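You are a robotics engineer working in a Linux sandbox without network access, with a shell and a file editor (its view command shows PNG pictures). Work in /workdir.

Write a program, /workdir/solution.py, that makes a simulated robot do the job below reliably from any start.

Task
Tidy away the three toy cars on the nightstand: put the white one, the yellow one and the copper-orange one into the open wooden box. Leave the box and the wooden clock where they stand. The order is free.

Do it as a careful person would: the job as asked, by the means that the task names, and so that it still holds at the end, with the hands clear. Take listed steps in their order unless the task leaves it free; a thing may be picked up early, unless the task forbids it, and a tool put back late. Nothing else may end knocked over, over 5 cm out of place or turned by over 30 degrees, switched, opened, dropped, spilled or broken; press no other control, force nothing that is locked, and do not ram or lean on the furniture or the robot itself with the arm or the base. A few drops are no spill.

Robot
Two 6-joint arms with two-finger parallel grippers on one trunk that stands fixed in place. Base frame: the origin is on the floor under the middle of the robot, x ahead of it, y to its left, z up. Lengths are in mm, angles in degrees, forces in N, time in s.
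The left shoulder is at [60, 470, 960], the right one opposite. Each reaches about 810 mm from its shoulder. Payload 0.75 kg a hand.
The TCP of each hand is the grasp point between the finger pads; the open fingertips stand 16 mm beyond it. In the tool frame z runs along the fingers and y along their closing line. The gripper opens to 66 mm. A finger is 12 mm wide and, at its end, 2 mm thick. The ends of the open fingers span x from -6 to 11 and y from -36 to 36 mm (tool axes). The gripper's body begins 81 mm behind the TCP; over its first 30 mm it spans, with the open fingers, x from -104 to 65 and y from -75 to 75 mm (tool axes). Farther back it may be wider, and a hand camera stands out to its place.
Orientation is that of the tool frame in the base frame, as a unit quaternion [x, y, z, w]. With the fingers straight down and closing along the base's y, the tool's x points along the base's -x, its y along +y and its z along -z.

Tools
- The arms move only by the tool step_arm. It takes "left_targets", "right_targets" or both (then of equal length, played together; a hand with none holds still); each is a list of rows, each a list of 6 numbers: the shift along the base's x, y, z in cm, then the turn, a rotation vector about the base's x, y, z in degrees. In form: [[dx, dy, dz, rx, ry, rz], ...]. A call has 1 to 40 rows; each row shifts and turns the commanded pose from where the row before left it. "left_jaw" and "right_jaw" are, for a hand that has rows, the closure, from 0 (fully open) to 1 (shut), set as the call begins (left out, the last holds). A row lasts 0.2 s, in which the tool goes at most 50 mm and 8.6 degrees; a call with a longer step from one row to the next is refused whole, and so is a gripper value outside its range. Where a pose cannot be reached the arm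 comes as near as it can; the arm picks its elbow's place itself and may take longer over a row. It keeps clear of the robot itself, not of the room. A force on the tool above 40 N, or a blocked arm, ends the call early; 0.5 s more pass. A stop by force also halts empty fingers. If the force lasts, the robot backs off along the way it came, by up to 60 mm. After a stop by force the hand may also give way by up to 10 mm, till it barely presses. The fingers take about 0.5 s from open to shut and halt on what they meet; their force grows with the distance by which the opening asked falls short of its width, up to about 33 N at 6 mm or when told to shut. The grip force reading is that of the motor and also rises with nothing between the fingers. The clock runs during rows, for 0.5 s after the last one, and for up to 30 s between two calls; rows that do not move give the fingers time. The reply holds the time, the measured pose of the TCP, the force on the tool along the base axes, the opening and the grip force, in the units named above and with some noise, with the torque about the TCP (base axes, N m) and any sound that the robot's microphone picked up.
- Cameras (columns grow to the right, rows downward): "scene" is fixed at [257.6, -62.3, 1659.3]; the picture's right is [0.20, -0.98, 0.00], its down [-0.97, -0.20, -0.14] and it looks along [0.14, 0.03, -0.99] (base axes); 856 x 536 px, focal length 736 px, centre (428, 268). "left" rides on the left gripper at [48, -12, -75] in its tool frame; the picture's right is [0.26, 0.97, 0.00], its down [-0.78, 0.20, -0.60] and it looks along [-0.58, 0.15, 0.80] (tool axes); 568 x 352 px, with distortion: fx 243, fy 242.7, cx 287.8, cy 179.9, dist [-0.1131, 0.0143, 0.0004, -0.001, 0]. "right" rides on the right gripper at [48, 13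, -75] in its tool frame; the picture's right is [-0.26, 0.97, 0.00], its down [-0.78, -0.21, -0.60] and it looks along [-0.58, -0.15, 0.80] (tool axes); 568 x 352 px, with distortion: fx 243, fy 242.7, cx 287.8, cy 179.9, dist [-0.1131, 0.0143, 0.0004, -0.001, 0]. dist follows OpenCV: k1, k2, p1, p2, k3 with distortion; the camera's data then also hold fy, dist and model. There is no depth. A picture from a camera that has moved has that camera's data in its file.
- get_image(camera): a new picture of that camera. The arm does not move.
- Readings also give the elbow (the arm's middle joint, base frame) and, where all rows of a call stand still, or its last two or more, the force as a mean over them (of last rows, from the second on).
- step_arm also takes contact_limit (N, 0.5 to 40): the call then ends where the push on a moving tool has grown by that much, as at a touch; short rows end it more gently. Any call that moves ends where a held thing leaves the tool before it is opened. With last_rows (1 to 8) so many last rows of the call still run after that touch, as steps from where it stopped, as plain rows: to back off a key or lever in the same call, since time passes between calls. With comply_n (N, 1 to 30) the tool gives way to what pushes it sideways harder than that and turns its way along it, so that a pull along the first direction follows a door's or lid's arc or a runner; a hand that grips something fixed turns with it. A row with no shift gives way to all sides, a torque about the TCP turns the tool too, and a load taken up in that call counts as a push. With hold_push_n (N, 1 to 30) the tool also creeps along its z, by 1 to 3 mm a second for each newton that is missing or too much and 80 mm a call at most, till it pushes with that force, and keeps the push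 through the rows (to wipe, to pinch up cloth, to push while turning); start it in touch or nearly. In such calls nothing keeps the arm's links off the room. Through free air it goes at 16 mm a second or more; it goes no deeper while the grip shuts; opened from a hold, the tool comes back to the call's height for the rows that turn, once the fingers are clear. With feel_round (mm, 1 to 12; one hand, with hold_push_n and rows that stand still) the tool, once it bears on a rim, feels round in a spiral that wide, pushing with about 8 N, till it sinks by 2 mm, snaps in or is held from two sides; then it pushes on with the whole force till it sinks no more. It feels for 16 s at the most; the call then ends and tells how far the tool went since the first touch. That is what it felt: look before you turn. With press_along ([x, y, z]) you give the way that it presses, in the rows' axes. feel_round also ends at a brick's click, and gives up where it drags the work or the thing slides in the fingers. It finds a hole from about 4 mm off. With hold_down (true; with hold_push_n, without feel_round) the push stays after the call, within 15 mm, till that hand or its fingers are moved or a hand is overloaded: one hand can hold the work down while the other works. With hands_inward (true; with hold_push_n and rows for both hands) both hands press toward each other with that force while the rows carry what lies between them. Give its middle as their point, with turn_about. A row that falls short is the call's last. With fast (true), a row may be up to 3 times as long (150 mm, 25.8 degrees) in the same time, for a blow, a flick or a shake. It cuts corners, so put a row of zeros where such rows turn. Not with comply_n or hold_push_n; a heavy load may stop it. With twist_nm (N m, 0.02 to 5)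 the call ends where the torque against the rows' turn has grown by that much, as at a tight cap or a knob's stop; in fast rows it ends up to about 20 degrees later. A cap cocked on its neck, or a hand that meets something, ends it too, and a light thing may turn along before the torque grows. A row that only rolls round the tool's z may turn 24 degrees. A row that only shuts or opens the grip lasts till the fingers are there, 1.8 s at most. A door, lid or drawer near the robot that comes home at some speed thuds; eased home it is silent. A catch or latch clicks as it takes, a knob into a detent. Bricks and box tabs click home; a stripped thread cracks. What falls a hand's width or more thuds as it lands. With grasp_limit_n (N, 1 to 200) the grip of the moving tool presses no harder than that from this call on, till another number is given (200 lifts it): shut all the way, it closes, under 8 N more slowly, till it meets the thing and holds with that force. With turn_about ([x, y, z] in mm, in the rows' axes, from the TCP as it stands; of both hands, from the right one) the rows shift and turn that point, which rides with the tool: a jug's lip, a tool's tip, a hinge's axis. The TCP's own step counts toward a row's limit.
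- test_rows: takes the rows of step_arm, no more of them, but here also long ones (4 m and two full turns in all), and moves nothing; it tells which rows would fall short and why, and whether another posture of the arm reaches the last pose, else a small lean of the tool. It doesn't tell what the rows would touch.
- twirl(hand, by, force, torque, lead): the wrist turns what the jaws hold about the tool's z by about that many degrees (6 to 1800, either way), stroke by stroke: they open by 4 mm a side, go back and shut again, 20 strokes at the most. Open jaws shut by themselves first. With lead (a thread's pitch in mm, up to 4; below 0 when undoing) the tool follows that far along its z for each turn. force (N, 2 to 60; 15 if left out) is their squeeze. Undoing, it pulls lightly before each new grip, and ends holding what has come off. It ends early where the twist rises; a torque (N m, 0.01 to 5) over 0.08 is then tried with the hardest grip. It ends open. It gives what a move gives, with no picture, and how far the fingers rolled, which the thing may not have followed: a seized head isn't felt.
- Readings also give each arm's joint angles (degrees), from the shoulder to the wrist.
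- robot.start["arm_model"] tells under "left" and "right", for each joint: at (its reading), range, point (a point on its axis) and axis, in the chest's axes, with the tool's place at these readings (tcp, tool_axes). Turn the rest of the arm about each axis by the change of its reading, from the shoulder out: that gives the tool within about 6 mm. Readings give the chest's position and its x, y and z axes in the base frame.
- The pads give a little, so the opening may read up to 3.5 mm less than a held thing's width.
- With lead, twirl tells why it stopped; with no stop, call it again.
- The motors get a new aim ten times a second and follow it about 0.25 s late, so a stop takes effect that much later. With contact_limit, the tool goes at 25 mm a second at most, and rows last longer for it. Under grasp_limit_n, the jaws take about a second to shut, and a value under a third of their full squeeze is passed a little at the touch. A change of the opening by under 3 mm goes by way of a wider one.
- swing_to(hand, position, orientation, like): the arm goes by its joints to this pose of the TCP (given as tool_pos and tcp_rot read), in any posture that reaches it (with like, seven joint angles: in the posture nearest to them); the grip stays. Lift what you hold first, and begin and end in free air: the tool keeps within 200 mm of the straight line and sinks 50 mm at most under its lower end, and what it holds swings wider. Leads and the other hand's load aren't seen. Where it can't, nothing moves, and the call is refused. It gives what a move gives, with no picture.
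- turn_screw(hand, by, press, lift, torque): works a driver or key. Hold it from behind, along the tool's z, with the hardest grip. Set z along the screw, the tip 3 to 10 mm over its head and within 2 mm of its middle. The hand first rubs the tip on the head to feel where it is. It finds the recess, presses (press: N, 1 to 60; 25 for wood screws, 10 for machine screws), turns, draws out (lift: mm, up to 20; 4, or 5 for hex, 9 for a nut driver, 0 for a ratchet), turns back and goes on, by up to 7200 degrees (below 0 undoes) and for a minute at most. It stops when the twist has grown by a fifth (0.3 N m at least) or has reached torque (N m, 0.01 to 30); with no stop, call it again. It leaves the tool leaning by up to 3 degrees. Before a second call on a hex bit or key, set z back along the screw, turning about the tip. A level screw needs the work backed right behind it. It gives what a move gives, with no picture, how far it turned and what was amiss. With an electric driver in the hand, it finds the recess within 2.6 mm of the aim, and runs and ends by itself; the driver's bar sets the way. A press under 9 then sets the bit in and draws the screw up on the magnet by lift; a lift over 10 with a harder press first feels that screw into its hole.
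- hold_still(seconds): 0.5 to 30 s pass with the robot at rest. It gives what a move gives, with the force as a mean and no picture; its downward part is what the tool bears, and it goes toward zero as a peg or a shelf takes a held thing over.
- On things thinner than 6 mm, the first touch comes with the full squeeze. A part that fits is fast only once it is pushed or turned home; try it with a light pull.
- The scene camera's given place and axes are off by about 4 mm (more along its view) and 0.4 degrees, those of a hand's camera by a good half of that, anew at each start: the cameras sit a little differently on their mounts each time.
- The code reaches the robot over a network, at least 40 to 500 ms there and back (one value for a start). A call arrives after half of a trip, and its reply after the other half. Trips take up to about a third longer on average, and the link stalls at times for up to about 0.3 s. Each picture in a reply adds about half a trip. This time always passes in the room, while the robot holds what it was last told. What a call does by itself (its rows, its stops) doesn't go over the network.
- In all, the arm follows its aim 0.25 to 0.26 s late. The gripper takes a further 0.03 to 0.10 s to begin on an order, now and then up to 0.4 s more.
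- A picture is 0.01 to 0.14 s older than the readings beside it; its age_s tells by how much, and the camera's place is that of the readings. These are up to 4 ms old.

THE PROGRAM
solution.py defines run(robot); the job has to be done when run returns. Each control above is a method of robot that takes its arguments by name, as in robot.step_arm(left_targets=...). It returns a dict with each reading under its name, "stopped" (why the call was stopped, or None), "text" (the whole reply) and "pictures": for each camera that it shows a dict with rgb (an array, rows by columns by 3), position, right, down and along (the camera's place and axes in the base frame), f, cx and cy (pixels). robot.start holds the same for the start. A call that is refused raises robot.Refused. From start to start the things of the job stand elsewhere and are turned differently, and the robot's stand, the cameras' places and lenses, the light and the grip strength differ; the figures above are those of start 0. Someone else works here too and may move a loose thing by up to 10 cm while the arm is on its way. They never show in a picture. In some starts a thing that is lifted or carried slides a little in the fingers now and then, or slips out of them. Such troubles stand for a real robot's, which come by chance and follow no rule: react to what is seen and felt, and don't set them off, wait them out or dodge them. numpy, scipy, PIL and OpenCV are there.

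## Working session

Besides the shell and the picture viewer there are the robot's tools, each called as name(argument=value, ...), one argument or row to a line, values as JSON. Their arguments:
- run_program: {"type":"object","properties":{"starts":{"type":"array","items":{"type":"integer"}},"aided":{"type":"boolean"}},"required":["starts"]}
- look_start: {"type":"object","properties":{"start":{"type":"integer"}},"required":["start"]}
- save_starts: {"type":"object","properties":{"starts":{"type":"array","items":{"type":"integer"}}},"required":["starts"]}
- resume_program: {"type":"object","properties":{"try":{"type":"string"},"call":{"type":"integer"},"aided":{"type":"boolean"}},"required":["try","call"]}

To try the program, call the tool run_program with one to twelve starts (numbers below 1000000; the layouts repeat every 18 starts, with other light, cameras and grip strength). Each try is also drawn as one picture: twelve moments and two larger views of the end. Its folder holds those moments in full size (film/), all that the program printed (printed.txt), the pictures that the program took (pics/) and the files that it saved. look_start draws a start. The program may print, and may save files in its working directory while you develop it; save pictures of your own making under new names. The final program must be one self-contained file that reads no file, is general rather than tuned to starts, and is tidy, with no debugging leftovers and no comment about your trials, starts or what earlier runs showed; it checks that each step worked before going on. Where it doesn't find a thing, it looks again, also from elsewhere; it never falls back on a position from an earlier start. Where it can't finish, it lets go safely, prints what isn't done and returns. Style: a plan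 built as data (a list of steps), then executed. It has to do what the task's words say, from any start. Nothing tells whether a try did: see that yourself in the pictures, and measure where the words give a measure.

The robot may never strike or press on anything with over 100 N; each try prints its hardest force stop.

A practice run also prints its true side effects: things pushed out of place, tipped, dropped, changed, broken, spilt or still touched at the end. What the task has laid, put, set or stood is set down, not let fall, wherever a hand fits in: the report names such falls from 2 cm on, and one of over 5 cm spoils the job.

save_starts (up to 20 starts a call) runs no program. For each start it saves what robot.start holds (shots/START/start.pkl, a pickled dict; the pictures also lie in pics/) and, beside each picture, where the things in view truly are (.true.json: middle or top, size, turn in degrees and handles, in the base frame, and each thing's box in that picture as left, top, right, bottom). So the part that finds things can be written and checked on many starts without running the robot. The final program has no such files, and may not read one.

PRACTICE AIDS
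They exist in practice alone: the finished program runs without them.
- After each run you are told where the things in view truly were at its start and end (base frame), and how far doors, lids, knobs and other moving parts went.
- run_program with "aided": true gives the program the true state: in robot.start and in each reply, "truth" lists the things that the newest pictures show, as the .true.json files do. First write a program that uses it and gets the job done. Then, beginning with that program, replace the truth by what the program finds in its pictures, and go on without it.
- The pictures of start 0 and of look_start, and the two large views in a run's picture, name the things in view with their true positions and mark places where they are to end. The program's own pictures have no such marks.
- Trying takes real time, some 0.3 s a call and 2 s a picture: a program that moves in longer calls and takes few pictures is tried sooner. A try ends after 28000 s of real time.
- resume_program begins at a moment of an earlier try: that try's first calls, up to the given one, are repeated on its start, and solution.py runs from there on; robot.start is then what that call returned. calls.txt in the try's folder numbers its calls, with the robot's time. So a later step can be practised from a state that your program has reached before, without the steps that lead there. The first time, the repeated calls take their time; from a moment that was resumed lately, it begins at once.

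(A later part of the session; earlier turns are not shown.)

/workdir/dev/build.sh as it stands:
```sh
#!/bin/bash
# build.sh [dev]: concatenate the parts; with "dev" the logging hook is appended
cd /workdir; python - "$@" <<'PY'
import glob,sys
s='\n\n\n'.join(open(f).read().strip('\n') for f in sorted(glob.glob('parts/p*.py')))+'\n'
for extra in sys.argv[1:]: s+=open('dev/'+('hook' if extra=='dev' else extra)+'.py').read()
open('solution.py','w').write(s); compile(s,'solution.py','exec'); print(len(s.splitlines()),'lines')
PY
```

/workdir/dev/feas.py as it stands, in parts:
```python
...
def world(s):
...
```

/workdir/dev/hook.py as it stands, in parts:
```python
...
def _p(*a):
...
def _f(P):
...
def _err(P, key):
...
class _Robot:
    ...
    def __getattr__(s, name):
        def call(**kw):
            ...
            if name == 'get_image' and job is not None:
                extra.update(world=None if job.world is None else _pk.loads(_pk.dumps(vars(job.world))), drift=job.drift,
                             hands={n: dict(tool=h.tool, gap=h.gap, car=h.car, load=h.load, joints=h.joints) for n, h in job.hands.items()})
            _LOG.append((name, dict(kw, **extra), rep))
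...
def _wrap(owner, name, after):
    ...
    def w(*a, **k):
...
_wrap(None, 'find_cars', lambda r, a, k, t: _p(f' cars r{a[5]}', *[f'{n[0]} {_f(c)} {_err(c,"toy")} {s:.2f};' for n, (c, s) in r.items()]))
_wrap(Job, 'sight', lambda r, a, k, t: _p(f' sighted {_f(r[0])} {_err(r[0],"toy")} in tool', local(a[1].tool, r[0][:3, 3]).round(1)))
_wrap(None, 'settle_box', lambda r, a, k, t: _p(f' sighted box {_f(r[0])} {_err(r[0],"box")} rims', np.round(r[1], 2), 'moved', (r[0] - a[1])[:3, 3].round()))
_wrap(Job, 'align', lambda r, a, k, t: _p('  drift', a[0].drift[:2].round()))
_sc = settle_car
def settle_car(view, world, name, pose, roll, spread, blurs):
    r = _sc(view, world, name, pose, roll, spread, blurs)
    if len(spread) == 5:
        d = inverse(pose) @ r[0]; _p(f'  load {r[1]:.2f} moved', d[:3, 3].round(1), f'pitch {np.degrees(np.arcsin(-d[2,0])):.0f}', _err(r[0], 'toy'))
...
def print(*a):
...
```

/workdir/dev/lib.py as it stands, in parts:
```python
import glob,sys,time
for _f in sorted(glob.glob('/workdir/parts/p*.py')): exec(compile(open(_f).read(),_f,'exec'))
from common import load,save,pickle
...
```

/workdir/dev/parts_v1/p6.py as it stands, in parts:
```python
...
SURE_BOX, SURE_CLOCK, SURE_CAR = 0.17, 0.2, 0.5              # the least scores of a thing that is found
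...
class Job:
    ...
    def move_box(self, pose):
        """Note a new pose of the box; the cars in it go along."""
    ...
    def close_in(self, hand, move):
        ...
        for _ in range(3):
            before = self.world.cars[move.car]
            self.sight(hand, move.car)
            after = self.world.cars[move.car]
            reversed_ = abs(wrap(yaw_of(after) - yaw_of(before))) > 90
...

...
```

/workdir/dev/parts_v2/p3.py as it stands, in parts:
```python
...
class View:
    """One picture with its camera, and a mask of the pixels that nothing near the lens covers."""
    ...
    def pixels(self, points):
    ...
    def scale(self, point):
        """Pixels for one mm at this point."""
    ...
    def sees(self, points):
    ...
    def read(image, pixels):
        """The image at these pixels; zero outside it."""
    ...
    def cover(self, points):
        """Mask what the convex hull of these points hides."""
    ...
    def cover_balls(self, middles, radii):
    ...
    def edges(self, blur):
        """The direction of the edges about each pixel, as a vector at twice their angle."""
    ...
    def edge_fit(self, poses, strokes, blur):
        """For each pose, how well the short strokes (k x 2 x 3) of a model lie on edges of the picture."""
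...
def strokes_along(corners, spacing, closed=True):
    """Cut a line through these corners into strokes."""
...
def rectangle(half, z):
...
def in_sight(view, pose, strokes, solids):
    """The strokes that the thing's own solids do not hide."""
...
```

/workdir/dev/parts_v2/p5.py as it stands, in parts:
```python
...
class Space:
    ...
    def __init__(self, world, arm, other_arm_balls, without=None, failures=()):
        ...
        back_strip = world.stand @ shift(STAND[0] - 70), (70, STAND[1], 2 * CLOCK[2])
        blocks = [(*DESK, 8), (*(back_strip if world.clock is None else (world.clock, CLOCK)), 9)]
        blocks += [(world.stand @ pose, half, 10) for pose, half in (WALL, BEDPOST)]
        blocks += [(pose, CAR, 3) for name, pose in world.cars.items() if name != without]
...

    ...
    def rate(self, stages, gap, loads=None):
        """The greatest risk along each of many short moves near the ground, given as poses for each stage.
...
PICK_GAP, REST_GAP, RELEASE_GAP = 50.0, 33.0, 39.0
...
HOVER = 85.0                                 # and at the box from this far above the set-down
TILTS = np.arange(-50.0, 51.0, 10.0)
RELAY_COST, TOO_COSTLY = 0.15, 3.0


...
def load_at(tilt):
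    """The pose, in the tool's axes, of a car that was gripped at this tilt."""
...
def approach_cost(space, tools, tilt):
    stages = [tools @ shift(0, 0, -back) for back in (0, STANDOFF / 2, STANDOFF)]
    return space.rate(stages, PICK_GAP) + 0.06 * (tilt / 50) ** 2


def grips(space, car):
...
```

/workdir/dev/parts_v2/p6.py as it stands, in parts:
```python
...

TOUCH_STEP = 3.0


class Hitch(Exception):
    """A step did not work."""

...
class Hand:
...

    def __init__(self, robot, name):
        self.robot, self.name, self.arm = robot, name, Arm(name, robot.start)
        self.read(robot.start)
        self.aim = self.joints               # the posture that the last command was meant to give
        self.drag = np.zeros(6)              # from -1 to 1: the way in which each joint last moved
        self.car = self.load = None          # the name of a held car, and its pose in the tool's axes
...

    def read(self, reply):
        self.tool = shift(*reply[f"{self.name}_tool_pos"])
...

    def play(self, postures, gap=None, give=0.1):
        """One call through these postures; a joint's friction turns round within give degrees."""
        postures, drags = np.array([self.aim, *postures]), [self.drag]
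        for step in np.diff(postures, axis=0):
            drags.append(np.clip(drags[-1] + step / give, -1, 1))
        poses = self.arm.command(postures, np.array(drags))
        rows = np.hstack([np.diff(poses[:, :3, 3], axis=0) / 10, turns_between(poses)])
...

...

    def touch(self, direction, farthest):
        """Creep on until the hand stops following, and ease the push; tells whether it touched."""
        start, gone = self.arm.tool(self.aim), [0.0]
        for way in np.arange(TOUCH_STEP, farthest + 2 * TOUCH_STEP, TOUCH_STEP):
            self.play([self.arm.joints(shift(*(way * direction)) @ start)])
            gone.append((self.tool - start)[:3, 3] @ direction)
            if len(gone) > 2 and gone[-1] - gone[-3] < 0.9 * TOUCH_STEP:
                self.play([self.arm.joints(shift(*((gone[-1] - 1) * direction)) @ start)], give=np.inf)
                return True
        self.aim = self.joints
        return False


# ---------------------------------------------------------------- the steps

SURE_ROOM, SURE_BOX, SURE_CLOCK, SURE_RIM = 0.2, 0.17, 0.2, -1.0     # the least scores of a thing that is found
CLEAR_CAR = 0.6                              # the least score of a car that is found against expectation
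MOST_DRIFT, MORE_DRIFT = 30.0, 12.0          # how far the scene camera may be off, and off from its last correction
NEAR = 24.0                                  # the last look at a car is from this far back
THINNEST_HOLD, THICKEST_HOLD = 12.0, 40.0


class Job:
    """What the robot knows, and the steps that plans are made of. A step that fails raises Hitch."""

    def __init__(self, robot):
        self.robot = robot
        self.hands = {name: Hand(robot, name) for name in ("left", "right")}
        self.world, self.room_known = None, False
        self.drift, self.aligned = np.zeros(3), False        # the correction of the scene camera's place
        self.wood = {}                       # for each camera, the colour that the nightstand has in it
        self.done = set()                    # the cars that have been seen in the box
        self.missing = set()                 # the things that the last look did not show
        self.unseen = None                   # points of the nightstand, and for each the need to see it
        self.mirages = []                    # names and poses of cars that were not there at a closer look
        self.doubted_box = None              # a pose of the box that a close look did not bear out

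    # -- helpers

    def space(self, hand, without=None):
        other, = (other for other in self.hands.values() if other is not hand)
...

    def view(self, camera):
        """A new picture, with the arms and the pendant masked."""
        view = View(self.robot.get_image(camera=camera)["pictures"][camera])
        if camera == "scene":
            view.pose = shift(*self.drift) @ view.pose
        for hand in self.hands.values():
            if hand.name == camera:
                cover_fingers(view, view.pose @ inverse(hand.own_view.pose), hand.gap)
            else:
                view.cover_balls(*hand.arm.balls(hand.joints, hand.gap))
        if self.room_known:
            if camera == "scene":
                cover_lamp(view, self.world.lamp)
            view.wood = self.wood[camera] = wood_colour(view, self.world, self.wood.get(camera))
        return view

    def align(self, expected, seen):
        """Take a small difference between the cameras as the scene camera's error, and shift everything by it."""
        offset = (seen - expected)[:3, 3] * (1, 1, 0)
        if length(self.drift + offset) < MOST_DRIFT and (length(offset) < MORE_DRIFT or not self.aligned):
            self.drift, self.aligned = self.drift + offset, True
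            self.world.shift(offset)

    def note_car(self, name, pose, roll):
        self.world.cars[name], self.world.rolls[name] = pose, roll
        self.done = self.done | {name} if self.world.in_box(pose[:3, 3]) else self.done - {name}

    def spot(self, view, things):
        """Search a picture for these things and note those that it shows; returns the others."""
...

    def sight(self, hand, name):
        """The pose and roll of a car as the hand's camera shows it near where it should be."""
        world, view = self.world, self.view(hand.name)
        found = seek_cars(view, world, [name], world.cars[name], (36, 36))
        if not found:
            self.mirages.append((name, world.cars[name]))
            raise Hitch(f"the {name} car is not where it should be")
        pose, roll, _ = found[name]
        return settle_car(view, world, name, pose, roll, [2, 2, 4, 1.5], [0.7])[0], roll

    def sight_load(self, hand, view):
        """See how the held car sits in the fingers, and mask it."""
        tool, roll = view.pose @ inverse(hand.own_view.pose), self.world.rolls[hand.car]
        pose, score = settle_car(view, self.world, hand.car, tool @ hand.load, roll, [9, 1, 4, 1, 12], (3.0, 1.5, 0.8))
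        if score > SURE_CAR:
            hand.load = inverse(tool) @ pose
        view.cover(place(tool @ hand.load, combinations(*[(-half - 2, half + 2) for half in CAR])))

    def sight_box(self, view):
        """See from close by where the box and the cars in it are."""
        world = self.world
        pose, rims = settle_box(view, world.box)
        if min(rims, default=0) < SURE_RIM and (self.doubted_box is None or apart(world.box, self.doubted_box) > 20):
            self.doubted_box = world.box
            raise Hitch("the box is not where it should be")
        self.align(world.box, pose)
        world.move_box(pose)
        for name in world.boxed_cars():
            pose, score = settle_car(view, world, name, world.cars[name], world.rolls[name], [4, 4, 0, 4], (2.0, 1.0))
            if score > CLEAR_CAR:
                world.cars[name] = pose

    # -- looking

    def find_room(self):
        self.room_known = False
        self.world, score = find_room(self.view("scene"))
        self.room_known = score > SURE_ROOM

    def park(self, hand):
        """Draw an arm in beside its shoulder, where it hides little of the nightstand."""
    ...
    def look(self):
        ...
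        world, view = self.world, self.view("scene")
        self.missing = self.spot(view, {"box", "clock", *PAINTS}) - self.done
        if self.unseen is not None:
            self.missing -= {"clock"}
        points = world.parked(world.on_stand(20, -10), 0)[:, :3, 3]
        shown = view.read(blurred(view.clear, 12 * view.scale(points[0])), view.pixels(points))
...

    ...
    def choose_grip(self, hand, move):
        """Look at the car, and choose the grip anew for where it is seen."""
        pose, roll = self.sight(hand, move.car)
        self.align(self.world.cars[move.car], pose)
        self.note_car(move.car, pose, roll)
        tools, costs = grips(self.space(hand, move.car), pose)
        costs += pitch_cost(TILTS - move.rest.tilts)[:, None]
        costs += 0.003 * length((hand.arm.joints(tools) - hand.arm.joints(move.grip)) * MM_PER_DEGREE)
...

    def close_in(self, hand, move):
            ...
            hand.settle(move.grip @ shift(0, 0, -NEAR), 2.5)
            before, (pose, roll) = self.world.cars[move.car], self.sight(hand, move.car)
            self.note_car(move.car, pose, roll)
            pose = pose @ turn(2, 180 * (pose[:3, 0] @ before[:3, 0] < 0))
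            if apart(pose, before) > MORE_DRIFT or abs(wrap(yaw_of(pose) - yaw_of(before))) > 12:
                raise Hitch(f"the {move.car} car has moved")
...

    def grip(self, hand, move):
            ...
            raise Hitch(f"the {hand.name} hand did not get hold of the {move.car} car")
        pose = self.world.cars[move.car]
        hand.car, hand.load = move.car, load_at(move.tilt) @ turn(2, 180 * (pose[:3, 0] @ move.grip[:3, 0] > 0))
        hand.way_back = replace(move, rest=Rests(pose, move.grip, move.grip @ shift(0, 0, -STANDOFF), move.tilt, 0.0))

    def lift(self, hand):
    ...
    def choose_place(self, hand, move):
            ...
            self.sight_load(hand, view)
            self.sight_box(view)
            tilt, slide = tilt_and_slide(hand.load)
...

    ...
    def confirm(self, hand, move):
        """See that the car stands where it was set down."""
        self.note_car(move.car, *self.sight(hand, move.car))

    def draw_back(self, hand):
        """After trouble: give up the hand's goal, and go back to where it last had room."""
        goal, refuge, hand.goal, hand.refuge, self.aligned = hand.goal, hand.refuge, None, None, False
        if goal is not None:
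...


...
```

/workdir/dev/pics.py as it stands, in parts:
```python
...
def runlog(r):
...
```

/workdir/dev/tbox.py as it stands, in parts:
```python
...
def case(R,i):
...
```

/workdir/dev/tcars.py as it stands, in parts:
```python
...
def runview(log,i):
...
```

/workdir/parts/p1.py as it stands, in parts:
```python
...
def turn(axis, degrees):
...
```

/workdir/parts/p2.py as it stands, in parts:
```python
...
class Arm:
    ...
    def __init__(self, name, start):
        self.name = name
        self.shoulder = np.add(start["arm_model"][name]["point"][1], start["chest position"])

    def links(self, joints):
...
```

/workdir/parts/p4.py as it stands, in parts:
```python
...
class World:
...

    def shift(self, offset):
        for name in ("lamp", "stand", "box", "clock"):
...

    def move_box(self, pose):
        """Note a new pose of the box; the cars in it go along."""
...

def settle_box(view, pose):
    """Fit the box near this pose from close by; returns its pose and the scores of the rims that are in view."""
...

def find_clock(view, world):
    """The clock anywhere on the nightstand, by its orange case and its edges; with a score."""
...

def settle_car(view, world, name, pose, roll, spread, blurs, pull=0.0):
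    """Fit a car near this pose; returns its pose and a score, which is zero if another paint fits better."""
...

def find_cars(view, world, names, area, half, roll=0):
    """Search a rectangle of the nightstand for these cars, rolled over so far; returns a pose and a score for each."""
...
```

```bash
cd /workdir && cat > dev/ed.py <<'E'
def sub(f,a,b):
    f='/workdir/parts/'+f+'.py' if '.' not in f else f
    s=open(f).read(); assert s.count(a)==1,(f,a,s.count(a)); open(f,'w').write(s.replace(a,b))
def between(f,a,z,b):
    f='/workdir/parts/'+f+'.py' if '.' not in f else f
    s=open(f).read(); assert s.count(a)==1,(f,a,s.count(a)); i=s.index(a); j=s.index(z,i+1); open(f,'w').write(s[:i]+b+s[j:])
E
cd dev && python - <<'E'
from ed import *
# --- arms
sub('p2','''        self.shoulder = np.add(start["arm_model"][name]["point"][1], start["chest position"])
''','''        self.mount = np.add(start["arm_model"][name]["point"][1], start["chest position"])
        self.drift = np.zeros(3)             # where the scene camera takes the robot's origin to be

    @property
    def shoulder(self):
        return self.mount + self.drift
''')
sub('p5','''blocks = [(*DESK, 8), (*(back_strip if world.clock is None else (world.clock, CLOCK)), 9)]
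''','''blocks = [(shift(*arm.drift) @ DESK[0], DESK[1], 8)]
        blocks += [(*(back_strip if world.clock is None else (world.clock, CLOCK)), 9)]
''')
sub('p5','''    return space.rate(stages, PICK_GAP) + 0.06 * (tilt / 50) ** 2
''','''    return space.rate(stages, PICK_GAP) + 0.06 * ((tilt - BEST_TILT) / 45) ** 2
''')
sub('p5','''TILTS = np.arange(-50.0, 51.0, 10.0)
''','''TILTS = np.arange(-50.0, 51.0, 10.0)
BEST_TILT = -10.0                            # the hand's camera looks down the more steeply, the lower the tilt
''')
# --- perception
between('p4','    def shift(self, offset):','    def move_box','')
between('p4','def settle_box(view, pose):','def find_clock','''def shown_strokes(view, box, strokes):
    strokes = in_sight(view, box, strokes, BOX_SOLIDS)
    return strokes[view.sees(place(box, strokes.mean(1)))]


def settle_box(view, pose, loose):
    """Fit the box near this pose from close by; if loose, it may also be raised and tilted."""
    strokes = shown_strokes(view, pose, BOX_STROKES)
    middle = strokes.mean((0, 1))
    start, spread = pose @ shift(*middle), [4, 4, 3.5, 2, 2, 2] if loose else [3, 3, 0, 1]
    fits = [settle(view, start @ shift(x, y), strokes - middle, spread, (2.2, 1.0), pull=0.001)
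            for x, y in combinations(*[(-BOX_WALL, 0, BOX_WALL)] * 2)]
    return surest([(fit, score - (apart(fit, start) / 80) ** 2) for fit, score in fits])[0] @ shift(*-middle)


def rim_score(view, pose):
    """How well the worst of the box's rims that are in view lies on edges."""
    rims = [shown_strokes(view, pose, rim) for rim in BOX_RIMS]
    return min((view.edge_fit(pose[None], rim, 2.0)[0] for rim in rims if len(rim) > 12), default=0.0)


''')
between('p4','def settle_car(view','def find_cars','''def settle_car(view, world, name, pose, roll, spread, blurs, ground=1.0):
    """Fit a car near this pose; returns its pose and a score, which is zero if another paint fits better.

    The ground around the car counts with the given weight.
    """
    def scores(rows):
        seen = view.read(moments, view.pixels(place(nudged(pose, *rows.T), points)))
        return car_scores(unhidden.T @ seen, parts, world.in_box(pose[:3, 3]))

    paint = list(PAINTS).index(name)
    for blur in blurs:
        points, parts = car_image(view.eye, pose, roll, level_grid(pose, (56, 44), 0.8 + 0.8 * blur))
        points, parts = points[parts.any(1)], parts[parts.any(1)] * np.float32((ground, 1, 1, 1))
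        unhidden = parts * world.shows(view.eye, place(pose, points))[:, None]
        moments = view.moments(0.7 * blur * view.scale(pose[:3, 3]))
        row, score = maximise(lambda rows: scores(rows)[:, paint], spread, count=64, pull=0.003)
        score *= scores(row[None]).argmax() == paint
        pose, spread = nudged(pose, *row), np.multiply(spread, 0.5)
    return pose, score


''')
E
export OMP_NUM_THREADS=1 OPENBLAS_NUM_THREADS=1; cat > tbox4.py <<'E'
from tbox import *
rng=np.random.default_rng(0)
for R,i in CASES:
    v,B,arm,q,own=case(R,i); v.pose=arm.tool(q+OFF[R])@own
    P=settle_box(v,B,True); Q=settle_box(v,B,False); out=f'{R} {i} true {rim_score(v,P):.2f} level {rim_score(v,Q):.2f} {(Q-B)[:2,3]} moved'
    for k in range(8):
        d=rng.uniform(30,100); G=B@turn(2,k*45)@shift(d)@turn(2,-k*45)
        n=len(shown_strokes(v,G,BOX_STROKES))
        out+=f' {d:.0f}:{rim_score(v,settle_box(v,G,True)):.2f}' if n>=40 else f' n{n}'
    print(out,flush=True)
E
python tbox4.py; cat > tfaint.py <<'E'
from cal import *
rng=np.random.default_rng(0)
for R in('7:13','7:0'):
    log=runlog(R)
    for i,(n,kw,r) in enumerate(log):
        if n!='get_image' or kw['step'] not in('choose_grip','close_in','confirm'): continue
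        h=kw['camera']; v,w,T=runview(log,i); tool=kw['hands'][h]['tool']; name=min(w.cars,key=lambda c:apart(w.cars[c],tool)); P=w.cars[name]
        F,sc=surest([settle_car(v,w,name,P@turn(2,a),0,[7,7,0,5],(2.5,1.2),.15) for a in (0,180)])
        C=min([t for t in T if 'toy' in t['name']],key=lambda t:length(F[:3,3]-t['centre']))
        o=[surest([settle_car(v,w,name,P@shift(0,y)@turn(2,a),0,[7,7,0,5],(2.5,1.2),.15) for a in (0,180)])[1] for y in(-45,45)]+[settle_car(v,w,name,P@shift(x),0,[7,7,0,5],(2.5,1.2),.15)[1] for x in(-45,45)]
        print(R,i,name,f'{sc:.2f}',F[:2,3]-C['centre'][:2],'off',' '.join(f'{x:.2f}' for x in o))
E
python tfaint.py
```

```text
7:0 27 true 0.25 level 0.13 [-0.4 -1.3] moved 75:0.11 49:0.00 33:0.02 31:-0.05 n4 n8 72:-0.03 81:0.02
7:0 42 true 0.13 level 0.14 [-0.2 -2.5] moved 68:0.05 95:-0.00 87:0.03 30:0.21 90:0.01 32:0.09 81:0.03 42:0.00
7:0 69 true 0.21 level 0.20 [ 0.9 -0.1] moved 90:0.02 68:0.00 51:0.04 60:0.03 32:0.02 39:0.01 77:0.02 75:0.01
7:0 84 true 0.17 level 0.16 [ 1.1 -0.1] moved 73:0.02 57:0.03 100:0.05 99:0.01 78:0.01 76:0.01 78:0.03 57:0.02
7:0 142 true 0.24 level 0.21 [-0.4 -0. ] moved 39:0.00 81:0.00 67:0.29 52:0.03 n7 n26 95:0.06 55:0.00
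7:0 158 true 0.24 level 0.24 [-0.4  0.2] moved 70:0.06 53:0.03 72:0.08 54:0.00 57:0.01 92:-0.01 46:0.03 74:-0.01
7:13 28 true 0.28 level 0.29 [-2.9 -1.1] moved 36:-0.01 88:-0.01 85:0.29 47:-0.01 91:-0.00 34:-0.02 54:0.06 41:0.02
7:13 41 true 0.27 level 0.26 [-2.9 -1.1] moved 62:0.01 86:-0.00 46:0.16 34:0.07 58:0.04 44:0.00 36:-0.00 71:0.01
7:13 119 true 0.31 level 0.28 [-3.6  1.4] moved 51:0.25 77:-0.03 44:0.10 96:0.04 56:-0.01 37:0.30 74:0.03 95:0.06
7:13 131 true 0.30 level 0.28 [-3.4  1.2] moved 61:0.01 97:0.01 65:0.22 60:-0.00 73:0.02 100:0.01 96:0.05 62:0.03
7:13 254 true 0.21 level 0.29 [-1.2 -1.2] moved 83:0.08 65:0.08 67:-0.03 85:-0.01 59:0.05 n31 80:0.04 95:0.05
7:13 267 true 0.26 level 0.25 [-0.3 -0.8] moved 38:0.00 81:-0.01 95:0.01 98:-0.00 31:0.01 n23 99:0.06 97:0.03
7:13 11 yellow 0.28 [ -7.4 -49.5] off 0.00 0.00 0.68 0.00
7:13 13 yellow 0.86 [ 7.4 -4.4] off 0.00 0.00 0.30 0.40
7:13 41 yellow 0.75 [ -2.9 -10. ] off 0.00 0.00 0.16 0.22
7:13 50 white 0.73 [-0.1 -4.4] off 0.04 0.13 0.38 0.24
7:13 52 white 0.56 [ 1.9 -4. ] off 0.09 0.21 0.45 0.24
7:13 81 white 0.87 [-3.2 -0.9] off 0.15 0.04 0.09 0.35
7:13 87 white 0.83 [-4.8 -9.2] off 0.11 0.04 0.32 0.18
7:13 89 white 0.80 [ -1.  -12.1] off 0.29 0.03 0.35 0.23
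7:13 106 white 0.71 [ -6.2 -11. ] off 0.08 0.05 0.25 0.29
7:13 108 white 0.77 [ -2.4 -15. ] off 0.33 0.07 0.29 0.30
7:13 131 white 0.55 [ -0.2 -11. ] off 0.00 0.04 0.41 0.19
7:13 139 copper 0.70 [-1.4 -2.8] off 0.00 0.02 0.28 0.33
7:13 141 copper 0.73 [-0.1 -2.7] off 0.00 0.00 0.23 0.29
7:13 166 copper 0.80 [-0.4 -2.4] off 0.13 0.08 0.26 0.21
7:13 174 copper 0.73 [-0.9 -3.2] off 0.10 0.02 0.22 0.21
7:13 176 copper 0.74 [ 1.1 -4.6] off 0.13 0.00 0.22 0.23
7:13 196 copper 0.71 [-0.5 -3.3] off 0.00 0.00 0.22 0.29
7:13 198 copper 0.75 [ 1.6 -5.2] off 0.00 0.00 0.22 0.33
7:13 222 copper 0.71 [-0.4 -0.7] off 0.00 0.00 0.71 0.20
7:13 229 copper 0.54 [ 7.7 12.2] off -0.00 0.13 0.00 0.43
7:13 231 copper 0.53 [6.5 1.8] off -0.00 0.02 0.03 0.38
7:13 241 copper 0.81 [-6.6 -4.1] off 0.00 0.00 0.32 0.23
7:13 243 copper 0.82 [-4.4 -9.1] off 0.00 0.06 0.34 0.16
7:13 267 copper 0.65 [ -3.  -11.4] off 0.00 0.14 0.32 0.31
7:0 11 yellow 0.87 [3.6 0.1] off 0.00 0.00 0.27 0.29
7:0 13 yellow 0.83 [ 3.3 -0.4] off 0.01 0.00 0.27 0.31
7:0 42 yellow 0.83 [3.5 0.8] off 0.00 0.00 0.24 0.28
7:0 51 white 0.72 [ 1.3 -0.8] off 0.00 0.06 0.29 0.36
7:0 53 white 0.68 [ 1.7 -0.6] off 0.15 0.08 0.28 0.23
7:0 84 white 0.88 [2.5 0.7] off 0.00 0.10 0.35 0.30
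7:0 91 copper 0.68 [ 0.4 -4.2] off 0.06 0.00 0.23 0.30
7:0 93 copper 0.73 [ 0.4 -1. ] off 0.06 0.00 0.23 0.26
7:0 114 copper 0.84 [ -8.2 -10.9] off 0.04 0.06 0.24 0.31
7:0 123 copper 0.83 [-1.1 -3.5] off 0.04 0.12 0.11 0.28
7:0 125 copper 0.81 [-0.7 -3.4] off 0.05 0.09 0.26 0.28
7:0 158 copper 0.78 [ 2. -2.] off 0.04 0.00 0.21 0.23
```

```bash
cd /workdir/dev && python - <<'E'
from ed import *
between('p6','    def __init__(self, robot, name):','        self.aim = self.joints               #','''    def __init__(self, robot, name):
        self.robot, self.name, self.arm = robot, name, Arm(name, robot.start)
        self.offsets = np.zeros(6)           # by how much the joints truly differ from their readings
        self.read(robot.start)
''')
between('p6','    def read(self, reply):','    def play(','''    def locate(self, read_tool):
        self.joints = self.arm.joints(shift(*self.arm.drift) @ read_tool) + self.offsets

    def read(self, reply):
        tool = shift(*reply[f"{self.name}_tool_pos"])
        tool[:3, :3] = Rotation.from_quat(reply[f"{self.name}_tcp_rot"]).as_matrix()
        self.locate(tool)
        self.gap = reply[f"{self.name}_finger_gap"]

    def correct(self, offsets, drift):
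        self.aim, self.joints = self.aim + offsets - self.offsets, self.joints + offsets - self.offsets
        self.offsets, self.arm.drift = offsets, drift

    @property
    def tool(self):
        return self.arm.tool(self.joints)

''')
sub('p6','''    def play(self, postures, gap=None, give=0.1):
        """One call through these postures; a joint's friction turns round within give degrees."""
''','''    def play(self, postures, gap=None, give=0.1):
        """One call through these postures; a joint's friction turns round within give degrees."""
''')
sub('p6','self.arm.command(postures, np.array(drags))','self.arm.command(postures - self.offsets, np.array(drags))')
between('p6','    def touch(self','# ---------------------------------------------------------------- the steps','''    def touch(self, direction, farthest):
        """Creep on until the hand stops following, and back until it is just free; tells whether it touched."""
        def creep(way, give):
            self.play([self.arm.joints(shift(*(way * direction)) @ start)], give=give)
            return (self.tool - start)[:3, 3] @ direction

        start, gone = self.arm.tool(self.aim), [0.0]
        for way in np.arange(TOUCH_STEP, farthest + 2 * TOUCH_STEP, TOUCH_STEP):
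            gone.append(creep(way, 0.1))
            if len(gone) > 2 and gone[-1] - gone[-3] < 0.9 * TOUCH_STEP:
                for back in np.arange(2.0, 12.0, 2.0):
                    if creep(gone[-1] - back, np.inf) < gone[-1] - 0.7:
                        break
                return True
        self.aim = self.joints
        return False


@dataclass
class Sighting:
    """Strokes (k x 2 x 3) of a thing, as a hand's camera and as the scene camera showed them."""
    hand: Hand
    reading: np.ndarray                      # the joint angles as they were read
    seen: np.ndarray                         # in the axes of the hand's camera
    charted: np.ndarray

    def misses(self):
        """By how many mm the ends of the charted strokes miss the seen ones, with the arm as it is corrected."""
        camera = self.hand.arm.tool(self.reading + self.hand.offsets) @ self.hand.own_view.pose
        across = unit(np.cross(self.seen[:, :1], self.seen[:, 1:]))
        return (local(camera, self.charted) * across).sum(-1).ravel()


def reconcile(hands, sightings):
    """Find the joints' offsets and the scene camera's drift that best explain all sightings, and correct the hands."""
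    def misses(errors):
        for hand, offsets in zip(hands, errors[2:].reshape(-1, 6)):
            hand.correct(offsets * USUAL_OFFSETS, np.append(errors[:2] * USUAL_DRIFT, 0.0))
        return np.concatenate([errors, *[sighting.misses() / USUAL_MISS for sighting in sightings]])

    misses(least_squares(misses, np.zeros(2 + 6 * len(hands)), loss="soft_l1", f_scale=1.5).x)


''')
sub('p6','''TOUCH_STEP = 3.0
''','''TOUCH_STEP = 3.0
THINNEST_HOLD, THICKEST_HOLD = 12.0, 40.0    # gaps of fingers that hold a car
USUAL_OFFSETS = np.array([0.7, 0.4, 0.4, 2.0, 1.5, 2.0])     # of the joints from their readings
USUAL_DRIFT, USUAL_MISS = 9.0, 2.0           # of all that the scene camera shows, and of one edge
''')
between('p6','SURE_ROOM, SURE_BOX','class Job','''SURE_ROOM, SURE_BOX, SURE_CLOCK, SURE_RIM = 0.19, 0.17, 0.2, 0.09    # the least scores of a thing that is found
CLEAR_CAR = 0.6                              # the least score of a car that is found against expectation
FAINT_GROUND = 0.15                          # the weight of the ground around a car whose place is known
MOVED = 36.0                                 # a car that is seen this far from its place has moved
NEAR = 24.0                                  # the last look at a car is from this far back


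''')
sub('p6','''        self.drift, self.aligned = np.zeros(3), False        # the correction of the scene camera's place
''','''        self.charted = {}                    # the poses of the box and the cars at the last look from above
        self.sightings = []
''')
between('p6','    def view(self, camera):','    def note_car','''    def view(self, camera):
        """A new picture, with the arms and the pendant masked."""
        view = View(self.robot.get_image(camera=camera)["pictures"][camera])
        if camera in self.hands:
            hand = self.hands[camera]
            hand.locate(view.pose @ inverse(hand.own_view.pose))
            view.pose = hand.tool @ hand.own_view.pose
            cover_fingers(view, hand.tool, hand.gap)
        for hand in self.hands.values():
            if hand.name != camera:
                view.cover_balls(*hand.arm.balls(hand.joints, hand.gap))
        if self.room_known:
            if camera == "scene":
                cover_lamp(view, self.world.lamp)
            view.wood = self.wood[camera] = wood_colour(view, self.world, self.wood.get(camera))
        return view

    def calibrate(self, hand, view, name, pose, strokes):
        """Correct the arms and the view by a charted thing that the view shows; returns the thing's corrected pose."""
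        seen = inverse(view.pose) @ pose
        if name in self.charted:
            charted = facing(self.charted[name], pose)
            self.sightings.append(Sighting(hand, hand.joints - hand.offsets, place(seen, strokes), place(charted, strokes)))
            reconcile(self.hands.values(), self.sightings)
            view.pose = hand.tool @ hand.own_view.pose
        return view.pose @ seen

''')
between('p6','    def sight(self, hand, name):','    # -- looking','''    def sight(self, hand, name):
        """Note a car as the hand's camera shows it near where it should be."""
        world, view = self.world, self.view(hand.name)
        expected, roll = world.cars[name], world.rolls[name]
        fit = seek_cars(view, world, [name], expected, (MOVED + 6, MOVED + 6)).get(name)
        if fit is None:
            pose, score = settle_car(view, world, name, expected, roll, [7, 7, 0, 5], (2.5, 1.2), FAINT_GROUND)
            fit = pose, roll, score
        pose, roll, score = fit
        if score < SURE_CAR or apart(pose, expected) > MOVED:
            self.mirages.append((name, expected))
            raise Hitch(f"the {name} car is not where it should be")
        pose, _ = settle_car(view, world, name, pose, roll, [2, 2, 4, 1.5], [0.7], 0.5)
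        pose = self.calibrate(hand, view, name, pose, strokes_along(rectangle(CAR, 0), 100))
        self.note_car(name, standing(*pose[:3, 3], yaw_of(pose)), roll)
        return world.cars[name]

    def sight_load(self, hand, view):
        """See how the held car sits in the fingers, and mask it."""
        pose, score = settle_car(view, self.world, hand.car, hand.tool @ hand.load, self.world.rolls[hand.car],
                                 [7, 1, 4, 1, 10], (2.5, 1.4, 0.8), FAINT_GROUND)
        if score > SURE_CAR:
            hand.load = inverse(hand.tool) @ pose
        view.cover(place(hand.tool @ hand.load, combinations(*[(-half - 2, half + 2) for half in CAR])))

    def sight_box(self, hand, view):
        """See from close by where the box and the cars in it are."""
        world = self.world
        strokes = shown_strokes(view, world.box, BOX_STROKES)
        pose = settle_box(view, world.box, loose=True) if len(strokes) >= 40 else None
        if pose is not None and rim_score(view, pose) > SURE_RIM:
            self.calibrate(hand, view, "box", pose, strokes[::len(strokes) // 10])
            world.move_box(settle_box(view, world.box, loose=False))
        elif self.doubted_box is None or apart(world.box, self.doubted_box) > 20:
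            self.doubted_box = world.box
            raise Hitch("the box is not where it should be")
        for name in world.boxed_cars():
            pose, score = settle_car(view, world, name, world.cars[name], world.rolls[name], [4, 4, 0, 4], (2.0, 1.0))
            if score > CLEAR_CAR:
                world.cars[name] = pose

''')
sub('p6','''        self.missing = self.spot(view, {"box", "clock", *PAINTS}) - self.done
''','''        missing = self.spot(view, {"box", "clock", *PAINTS})
        self.charted = {name: pose for name, pose in {"box": world.box, **world.cars}.items() if name not in missing}
        self.missing = missing - self.done
''')
sub('p6','''        pose, roll = self.sight(hand, move.car)
        self.align(self.world.cars[move.car], pose)
        self.note_car(move.car, pose, roll)
        tools, costs = grips(self.space(hand, move.car), pose)
''','''        pose = self.sight(hand, move.car)
        tools, costs = grips(self.space(hand, move.car), pose)
''')
sub('p6','''            before, (pose, roll) = self.world.cars[move.car], self.sight(hand, move.car)
            self.note_car(move.car, pose, roll)
            pose = pose @ turn(2, 180 * (pose[:3, 0] @ before[:3, 0] < 0))
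            if apart(pose, before) > MORE_DRIFT or abs''','''            before = self.world.cars[move.car]
            pose = facing(self.sight(hand, move.car), before)
            if apart(pose, before) > 12 or abs''')
sub('p6','''        pose = self.world.cars[move.car]
        hand.car, hand.load = move.car, load_at(move.tilt) @ turn(2, 180 * (pose[:3, 0] @ move.grip[:3, 0] > 0))
''','''        pose = self.world.cars[move.car]
        self.charted.pop(move.car, None)
        hand.car, hand.load = move.car, facing(load_at(move.tilt) @ shift(0, 0, -1.5), inverse(move.grip) @ pose)
''')
sub('p6','self.sight_box(view)','self.sight_box(hand, view)')
sub('p6','        self.note_car(move.car, *self.sight(hand, move.car))\n','        self.sight(hand, move.car)\n')
sub('p6','goal, refuge, hand.goal, hand.refuge, self.aligned = hand.goal, hand.refuge, None, None, False','goal, refuge, hand.goal, hand.refuge = hand.goal, hand.refuge, None, None')

H='hook.py'
sub(H,"drift=job.drift,","drift=job.hands['left'].arm.drift,")
sub(H,"load=h.load, joints=h.joints)","load=h.load, joints=h.joints, offsets=h.offsets)")
sub(H,"""f' sighted {_f(r[0])} {_err(r[0],"toy")} in tool', local(a[1].tool, r[0][:3, 3])""","""f' sighted {_f(r)} {_err(r,"toy")} in tool', local(a[1].tool, r[:3, 3])""")
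between(H,"_wrap(None, 'settle_box'","_sc = settle_car",'''_wrap(None, 'settle_box', lambda r, a, k, t: _p(f' sighted box {k} {_f(r)} {_err(r,"box")} rim {rim_score(a[0], r):.2f} n {len(shown_strokes(a[0], r, BOX_STROKES))} moved', (r - a[1])[:3, 3].round(), 'tilt', np.degrees(r[:2, 2]).round(1)))
_wrap(None, 'reconcile', lambda r, a, k, t: _p('  cal drift', list(a[0])[0].arm.drift[:2].round(), *[h.offsets.round(1) for h in a[0]], 'rms', np.round([np.sqrt((s.misses() ** 2).mean()) for s in a[1]], 1)[-8:]))
''')
sub(H,'''def settle_car(view, world, name, pose, roll, spread, blurs):
    r = _sc(view, world, name, pose, roll, spread, blurs)
''','''def settle_car(view, world, name, pose, roll, spread, blurs, ground=1.0):
    r = _sc(view, world, name, pose, roll, spread, blurs, ground)
    if len(spread) == 4 and ground == FAINT_GROUND: _p(f'  FAINT {r[1]:.2f}')
''')
E
cd .. && grep -n "self.tool\b *=" parts/p6.py; grep -n "drift\|align" parts/p*.py
```

```text
parts/p2.py:53:        self.drift = np.zeros(3)             # where the scene camera takes the robot's origin to be
parts/p2.py:57:        return self.mount + self.drift
parts/p5.py:41:        blocks = [(shift(*arm.drift) @ DESK[0], DESK[1], 8)]
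parts/p6.py:36:        self.joints = self.arm.joints(shift(*self.arm.drift) @ read_tool) + self.offsets
parts/p6.py:44:    def correct(self, offsets, drift):
parts/p6.py:46:        self.offsets, self.arm.drift = offsets, drift
parts/p6.py:135:    """Find the joints' offsets and the scene camera's drift that best explain all sightings, and correct the hands."""
```

```bash
cd /workdir && dev/build.sh dev
```

```text
1690 lines
```

run_program(
  starts=[7,9],
  aided=true,
)

```text
start 7: the program ran to its end; ended at 451 s after 194 calls; force stops 0; side effects: none; picture: runs/008_start7/film.png
truly, at the start (base frame, mm): toy car middle [354.0, -84.0, 703.0], turned 108.0 degrees; wooden box middle [514.0, -128.0, 724.0], turned -16.0 degrees; toy car middle [518.0, 57.0, 703.0], turned -61.0 degrees; toy car middle [521.0, -307.0, 703.0], turned -161.0 degrees; cage pendant middle [470.0, -130.0, 1248.0], turned -90.0 degrees; wooden clock middle [616.0, -340.0, 791.0], turned -90.0 degrees; front wheel middle [501.0, -314.0, 697.0], turned to 0.0 degrees (shut 0.0, open 360.0); rear wheel middle [541.0, -300.0, 697.0], turned to 0.0 degrees (shut 0.0, open 360.0); front wheel middle [347.0, -64.0, 697.0], turned to 0.0 degrees (shut 0.0, open 360.0); rear wheel middle [361.0, -104.0, 697.0], turned to 0.0 degrees (shut 0.0, open 360.0); rear wheel middle [508.0, 75.0, 697.0], turned to -0.0 degrees (shut 0.0, open 360.0); front wheel middle [528.0, 39.0, 697.0], turned to -0.0 degrees (shut 0.0, open 360.0)
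truly, at the end (base frame, mm): toy car middle [488.0, -160.0, 711.0], turned -85.0 degrees; wooden box middle [515.0, -128.0, 724.0], turned -15.0 degrees; toy car middle [538.0, -122.0, 711.0], turned -139.0 degrees; toy car middle [506.0, -76.0, 711.0], turned -70.0 degrees; cage pendant middle [470.0, -130.0, 1248.0], turned -90.0 degrees; wooden clock middle [616.0, -340.0, 791.0], turned -90.0 degrees
truly, parts that move: front wheel turns from 0 (shut) to 360 (open) degrees: 0 at the start, 0 to 0 on the way, 0 at the end; rear wheel turns from 0 (shut) to 360 (open) degrees: 0 at the start, 0 to 0 on the way, 0 at the end; front wheel turns from 0 (shut) to 360 (open) degrees: 0 at the start, 0 to 0 on the way, 0 at the end; rear wheel turns from 0 (shut) to 360 (open) degrees: 0 at the start, 0 to 0 on the way, 0 at the end; rear wheel turns from 0 (shut) to 360 (open) degrees: -0 at the start, -0 to -0 on the way, -0 at the end; front wheel turns from 0 (shut) to 360 (open) degrees: -0 at the start, -0 to -0 on the way, -0 at the end; front wheel turns from 0 (shut) to 360 (open) degrees: 0 at the start, -6 to 28.5 on the way, 4.8 at the end; rear wheel turns from 0 (shut) to 360 (open) degrees: 0 at the start, -25.5 to 0 on the way, -12.9 at the end
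Trouble: the yellow car is not where it should be
All three cars are in the box.

start 9: the program ran to its end; ended at 335 s after 145 calls; force stops 1, the hardest at 40 N; side effects: none; picture: runs/008_start9/film.png
truly, at the start (base frame, mm): toy car middle [254.0, 357.0, 703.0], turned -141.0 degrees; wooden box middle [439.0, 202.0, 724.0], turned 101.0 degrees; toy car middle [412.0, 409.0, 703.0], turned -148.0 degrees; toy car middle [588.0, 70.0, 703.0], turned -152.0 degrees; cage pendant middle [459.0, 276.0, 1248.0], turned -45.0 degrees; front wheel middle [238.0, 344.0, 697.0], turned to 0.0 degrees (shut 0.0, open 360.0); rear wheel middle [270.0, 370.0, 697.0], turned to 0.0 degrees (shut 0.0, open 360.0); front wheel middle [569.0, 60.0, 697.0], turned to 0.0 degrees (shut 0.0, open 360.0); front wheel middle [394.0, 398.0, 697.0], turned to -0.0 degrees (shut 0.0, open 360.0); rear wheel middle [429.0, 420.0, 697.0], turned to -0.0 degrees (shut 0.0, open 360.0)
truly, at the end (base frame, mm): toy car middle [384.0, 210.0, 711.0], turned 19.0 degrees; wooden box middle [439.0, 201.0, 724.0], turned 102.0 degrees; toy car middle [412.0, 409.0, 703.0], turned -148.0 degrees; toy car middle [419.0, 166.0, 711.0], turned -155.0 degrees; cage pendant middle [457.0, 274.0, 1248.0], turned -45.0 degrees; front wheel middle [394.0, 398.0, 697.0], turned to -0.0 degrees (shut 0.0, open 360.0); rear wheel middle [429.0, 420.0, 697.0], turned to -0.0 degrees (shut 0.0, open 360.0); star cushion middle [527.0, -683.0, 755.0]; front wheel middle [404.0, 217.0, 705.0], turned to 19.9 degrees (shut 0.0, open 360.0)
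truly, parts that move: front wheel turns from 0 (shut) to 360 (open) degrees: 0 at the start, 0 to 0 on the way, 0 at the end; rear wheel turns from 0 (shut) to 360 (open) degrees: 0 at the start, 0 to 0 on the way, 0 at the end; front wheel turns from 0 (shut) to 360 (open) degrees: 0 at the start, -0.4 to 0 on the way, -0.4 at the end; front wheel turns from 0 (shut) to 360 (open) degrees: -0 at the start, -0 to -0 on the way, -0 at the end; rear wheel turns from 0 (shut) to 360 (open) degrees: -0 at the start, -0 to -0 on the way, -0 at the end; top nightstand drawer slides from 0 (shut) to 250 (open) mm: -0 at the start, -0 to -0 on the way, -0 at the end; rear wheel turns from 0 (shut) to 360 (open) degrees: 0 at the start, -0.2 to 0 on the way, -0.2 at the end; middle nightstand drawer slides from 0 (shut) to 250 (open) mm: 0 at the start, 0 to 0 on the way, 0 at the end
Trouble: the left arm does not follow its path
Trouble: the left arm was stopped: stopped in row 1 (left hand): the force on the tool passed its limit at 40 N (the readings are from after the stop); the commanded pose is now the measured one
Not done: not seen in the box: the copper car.
```

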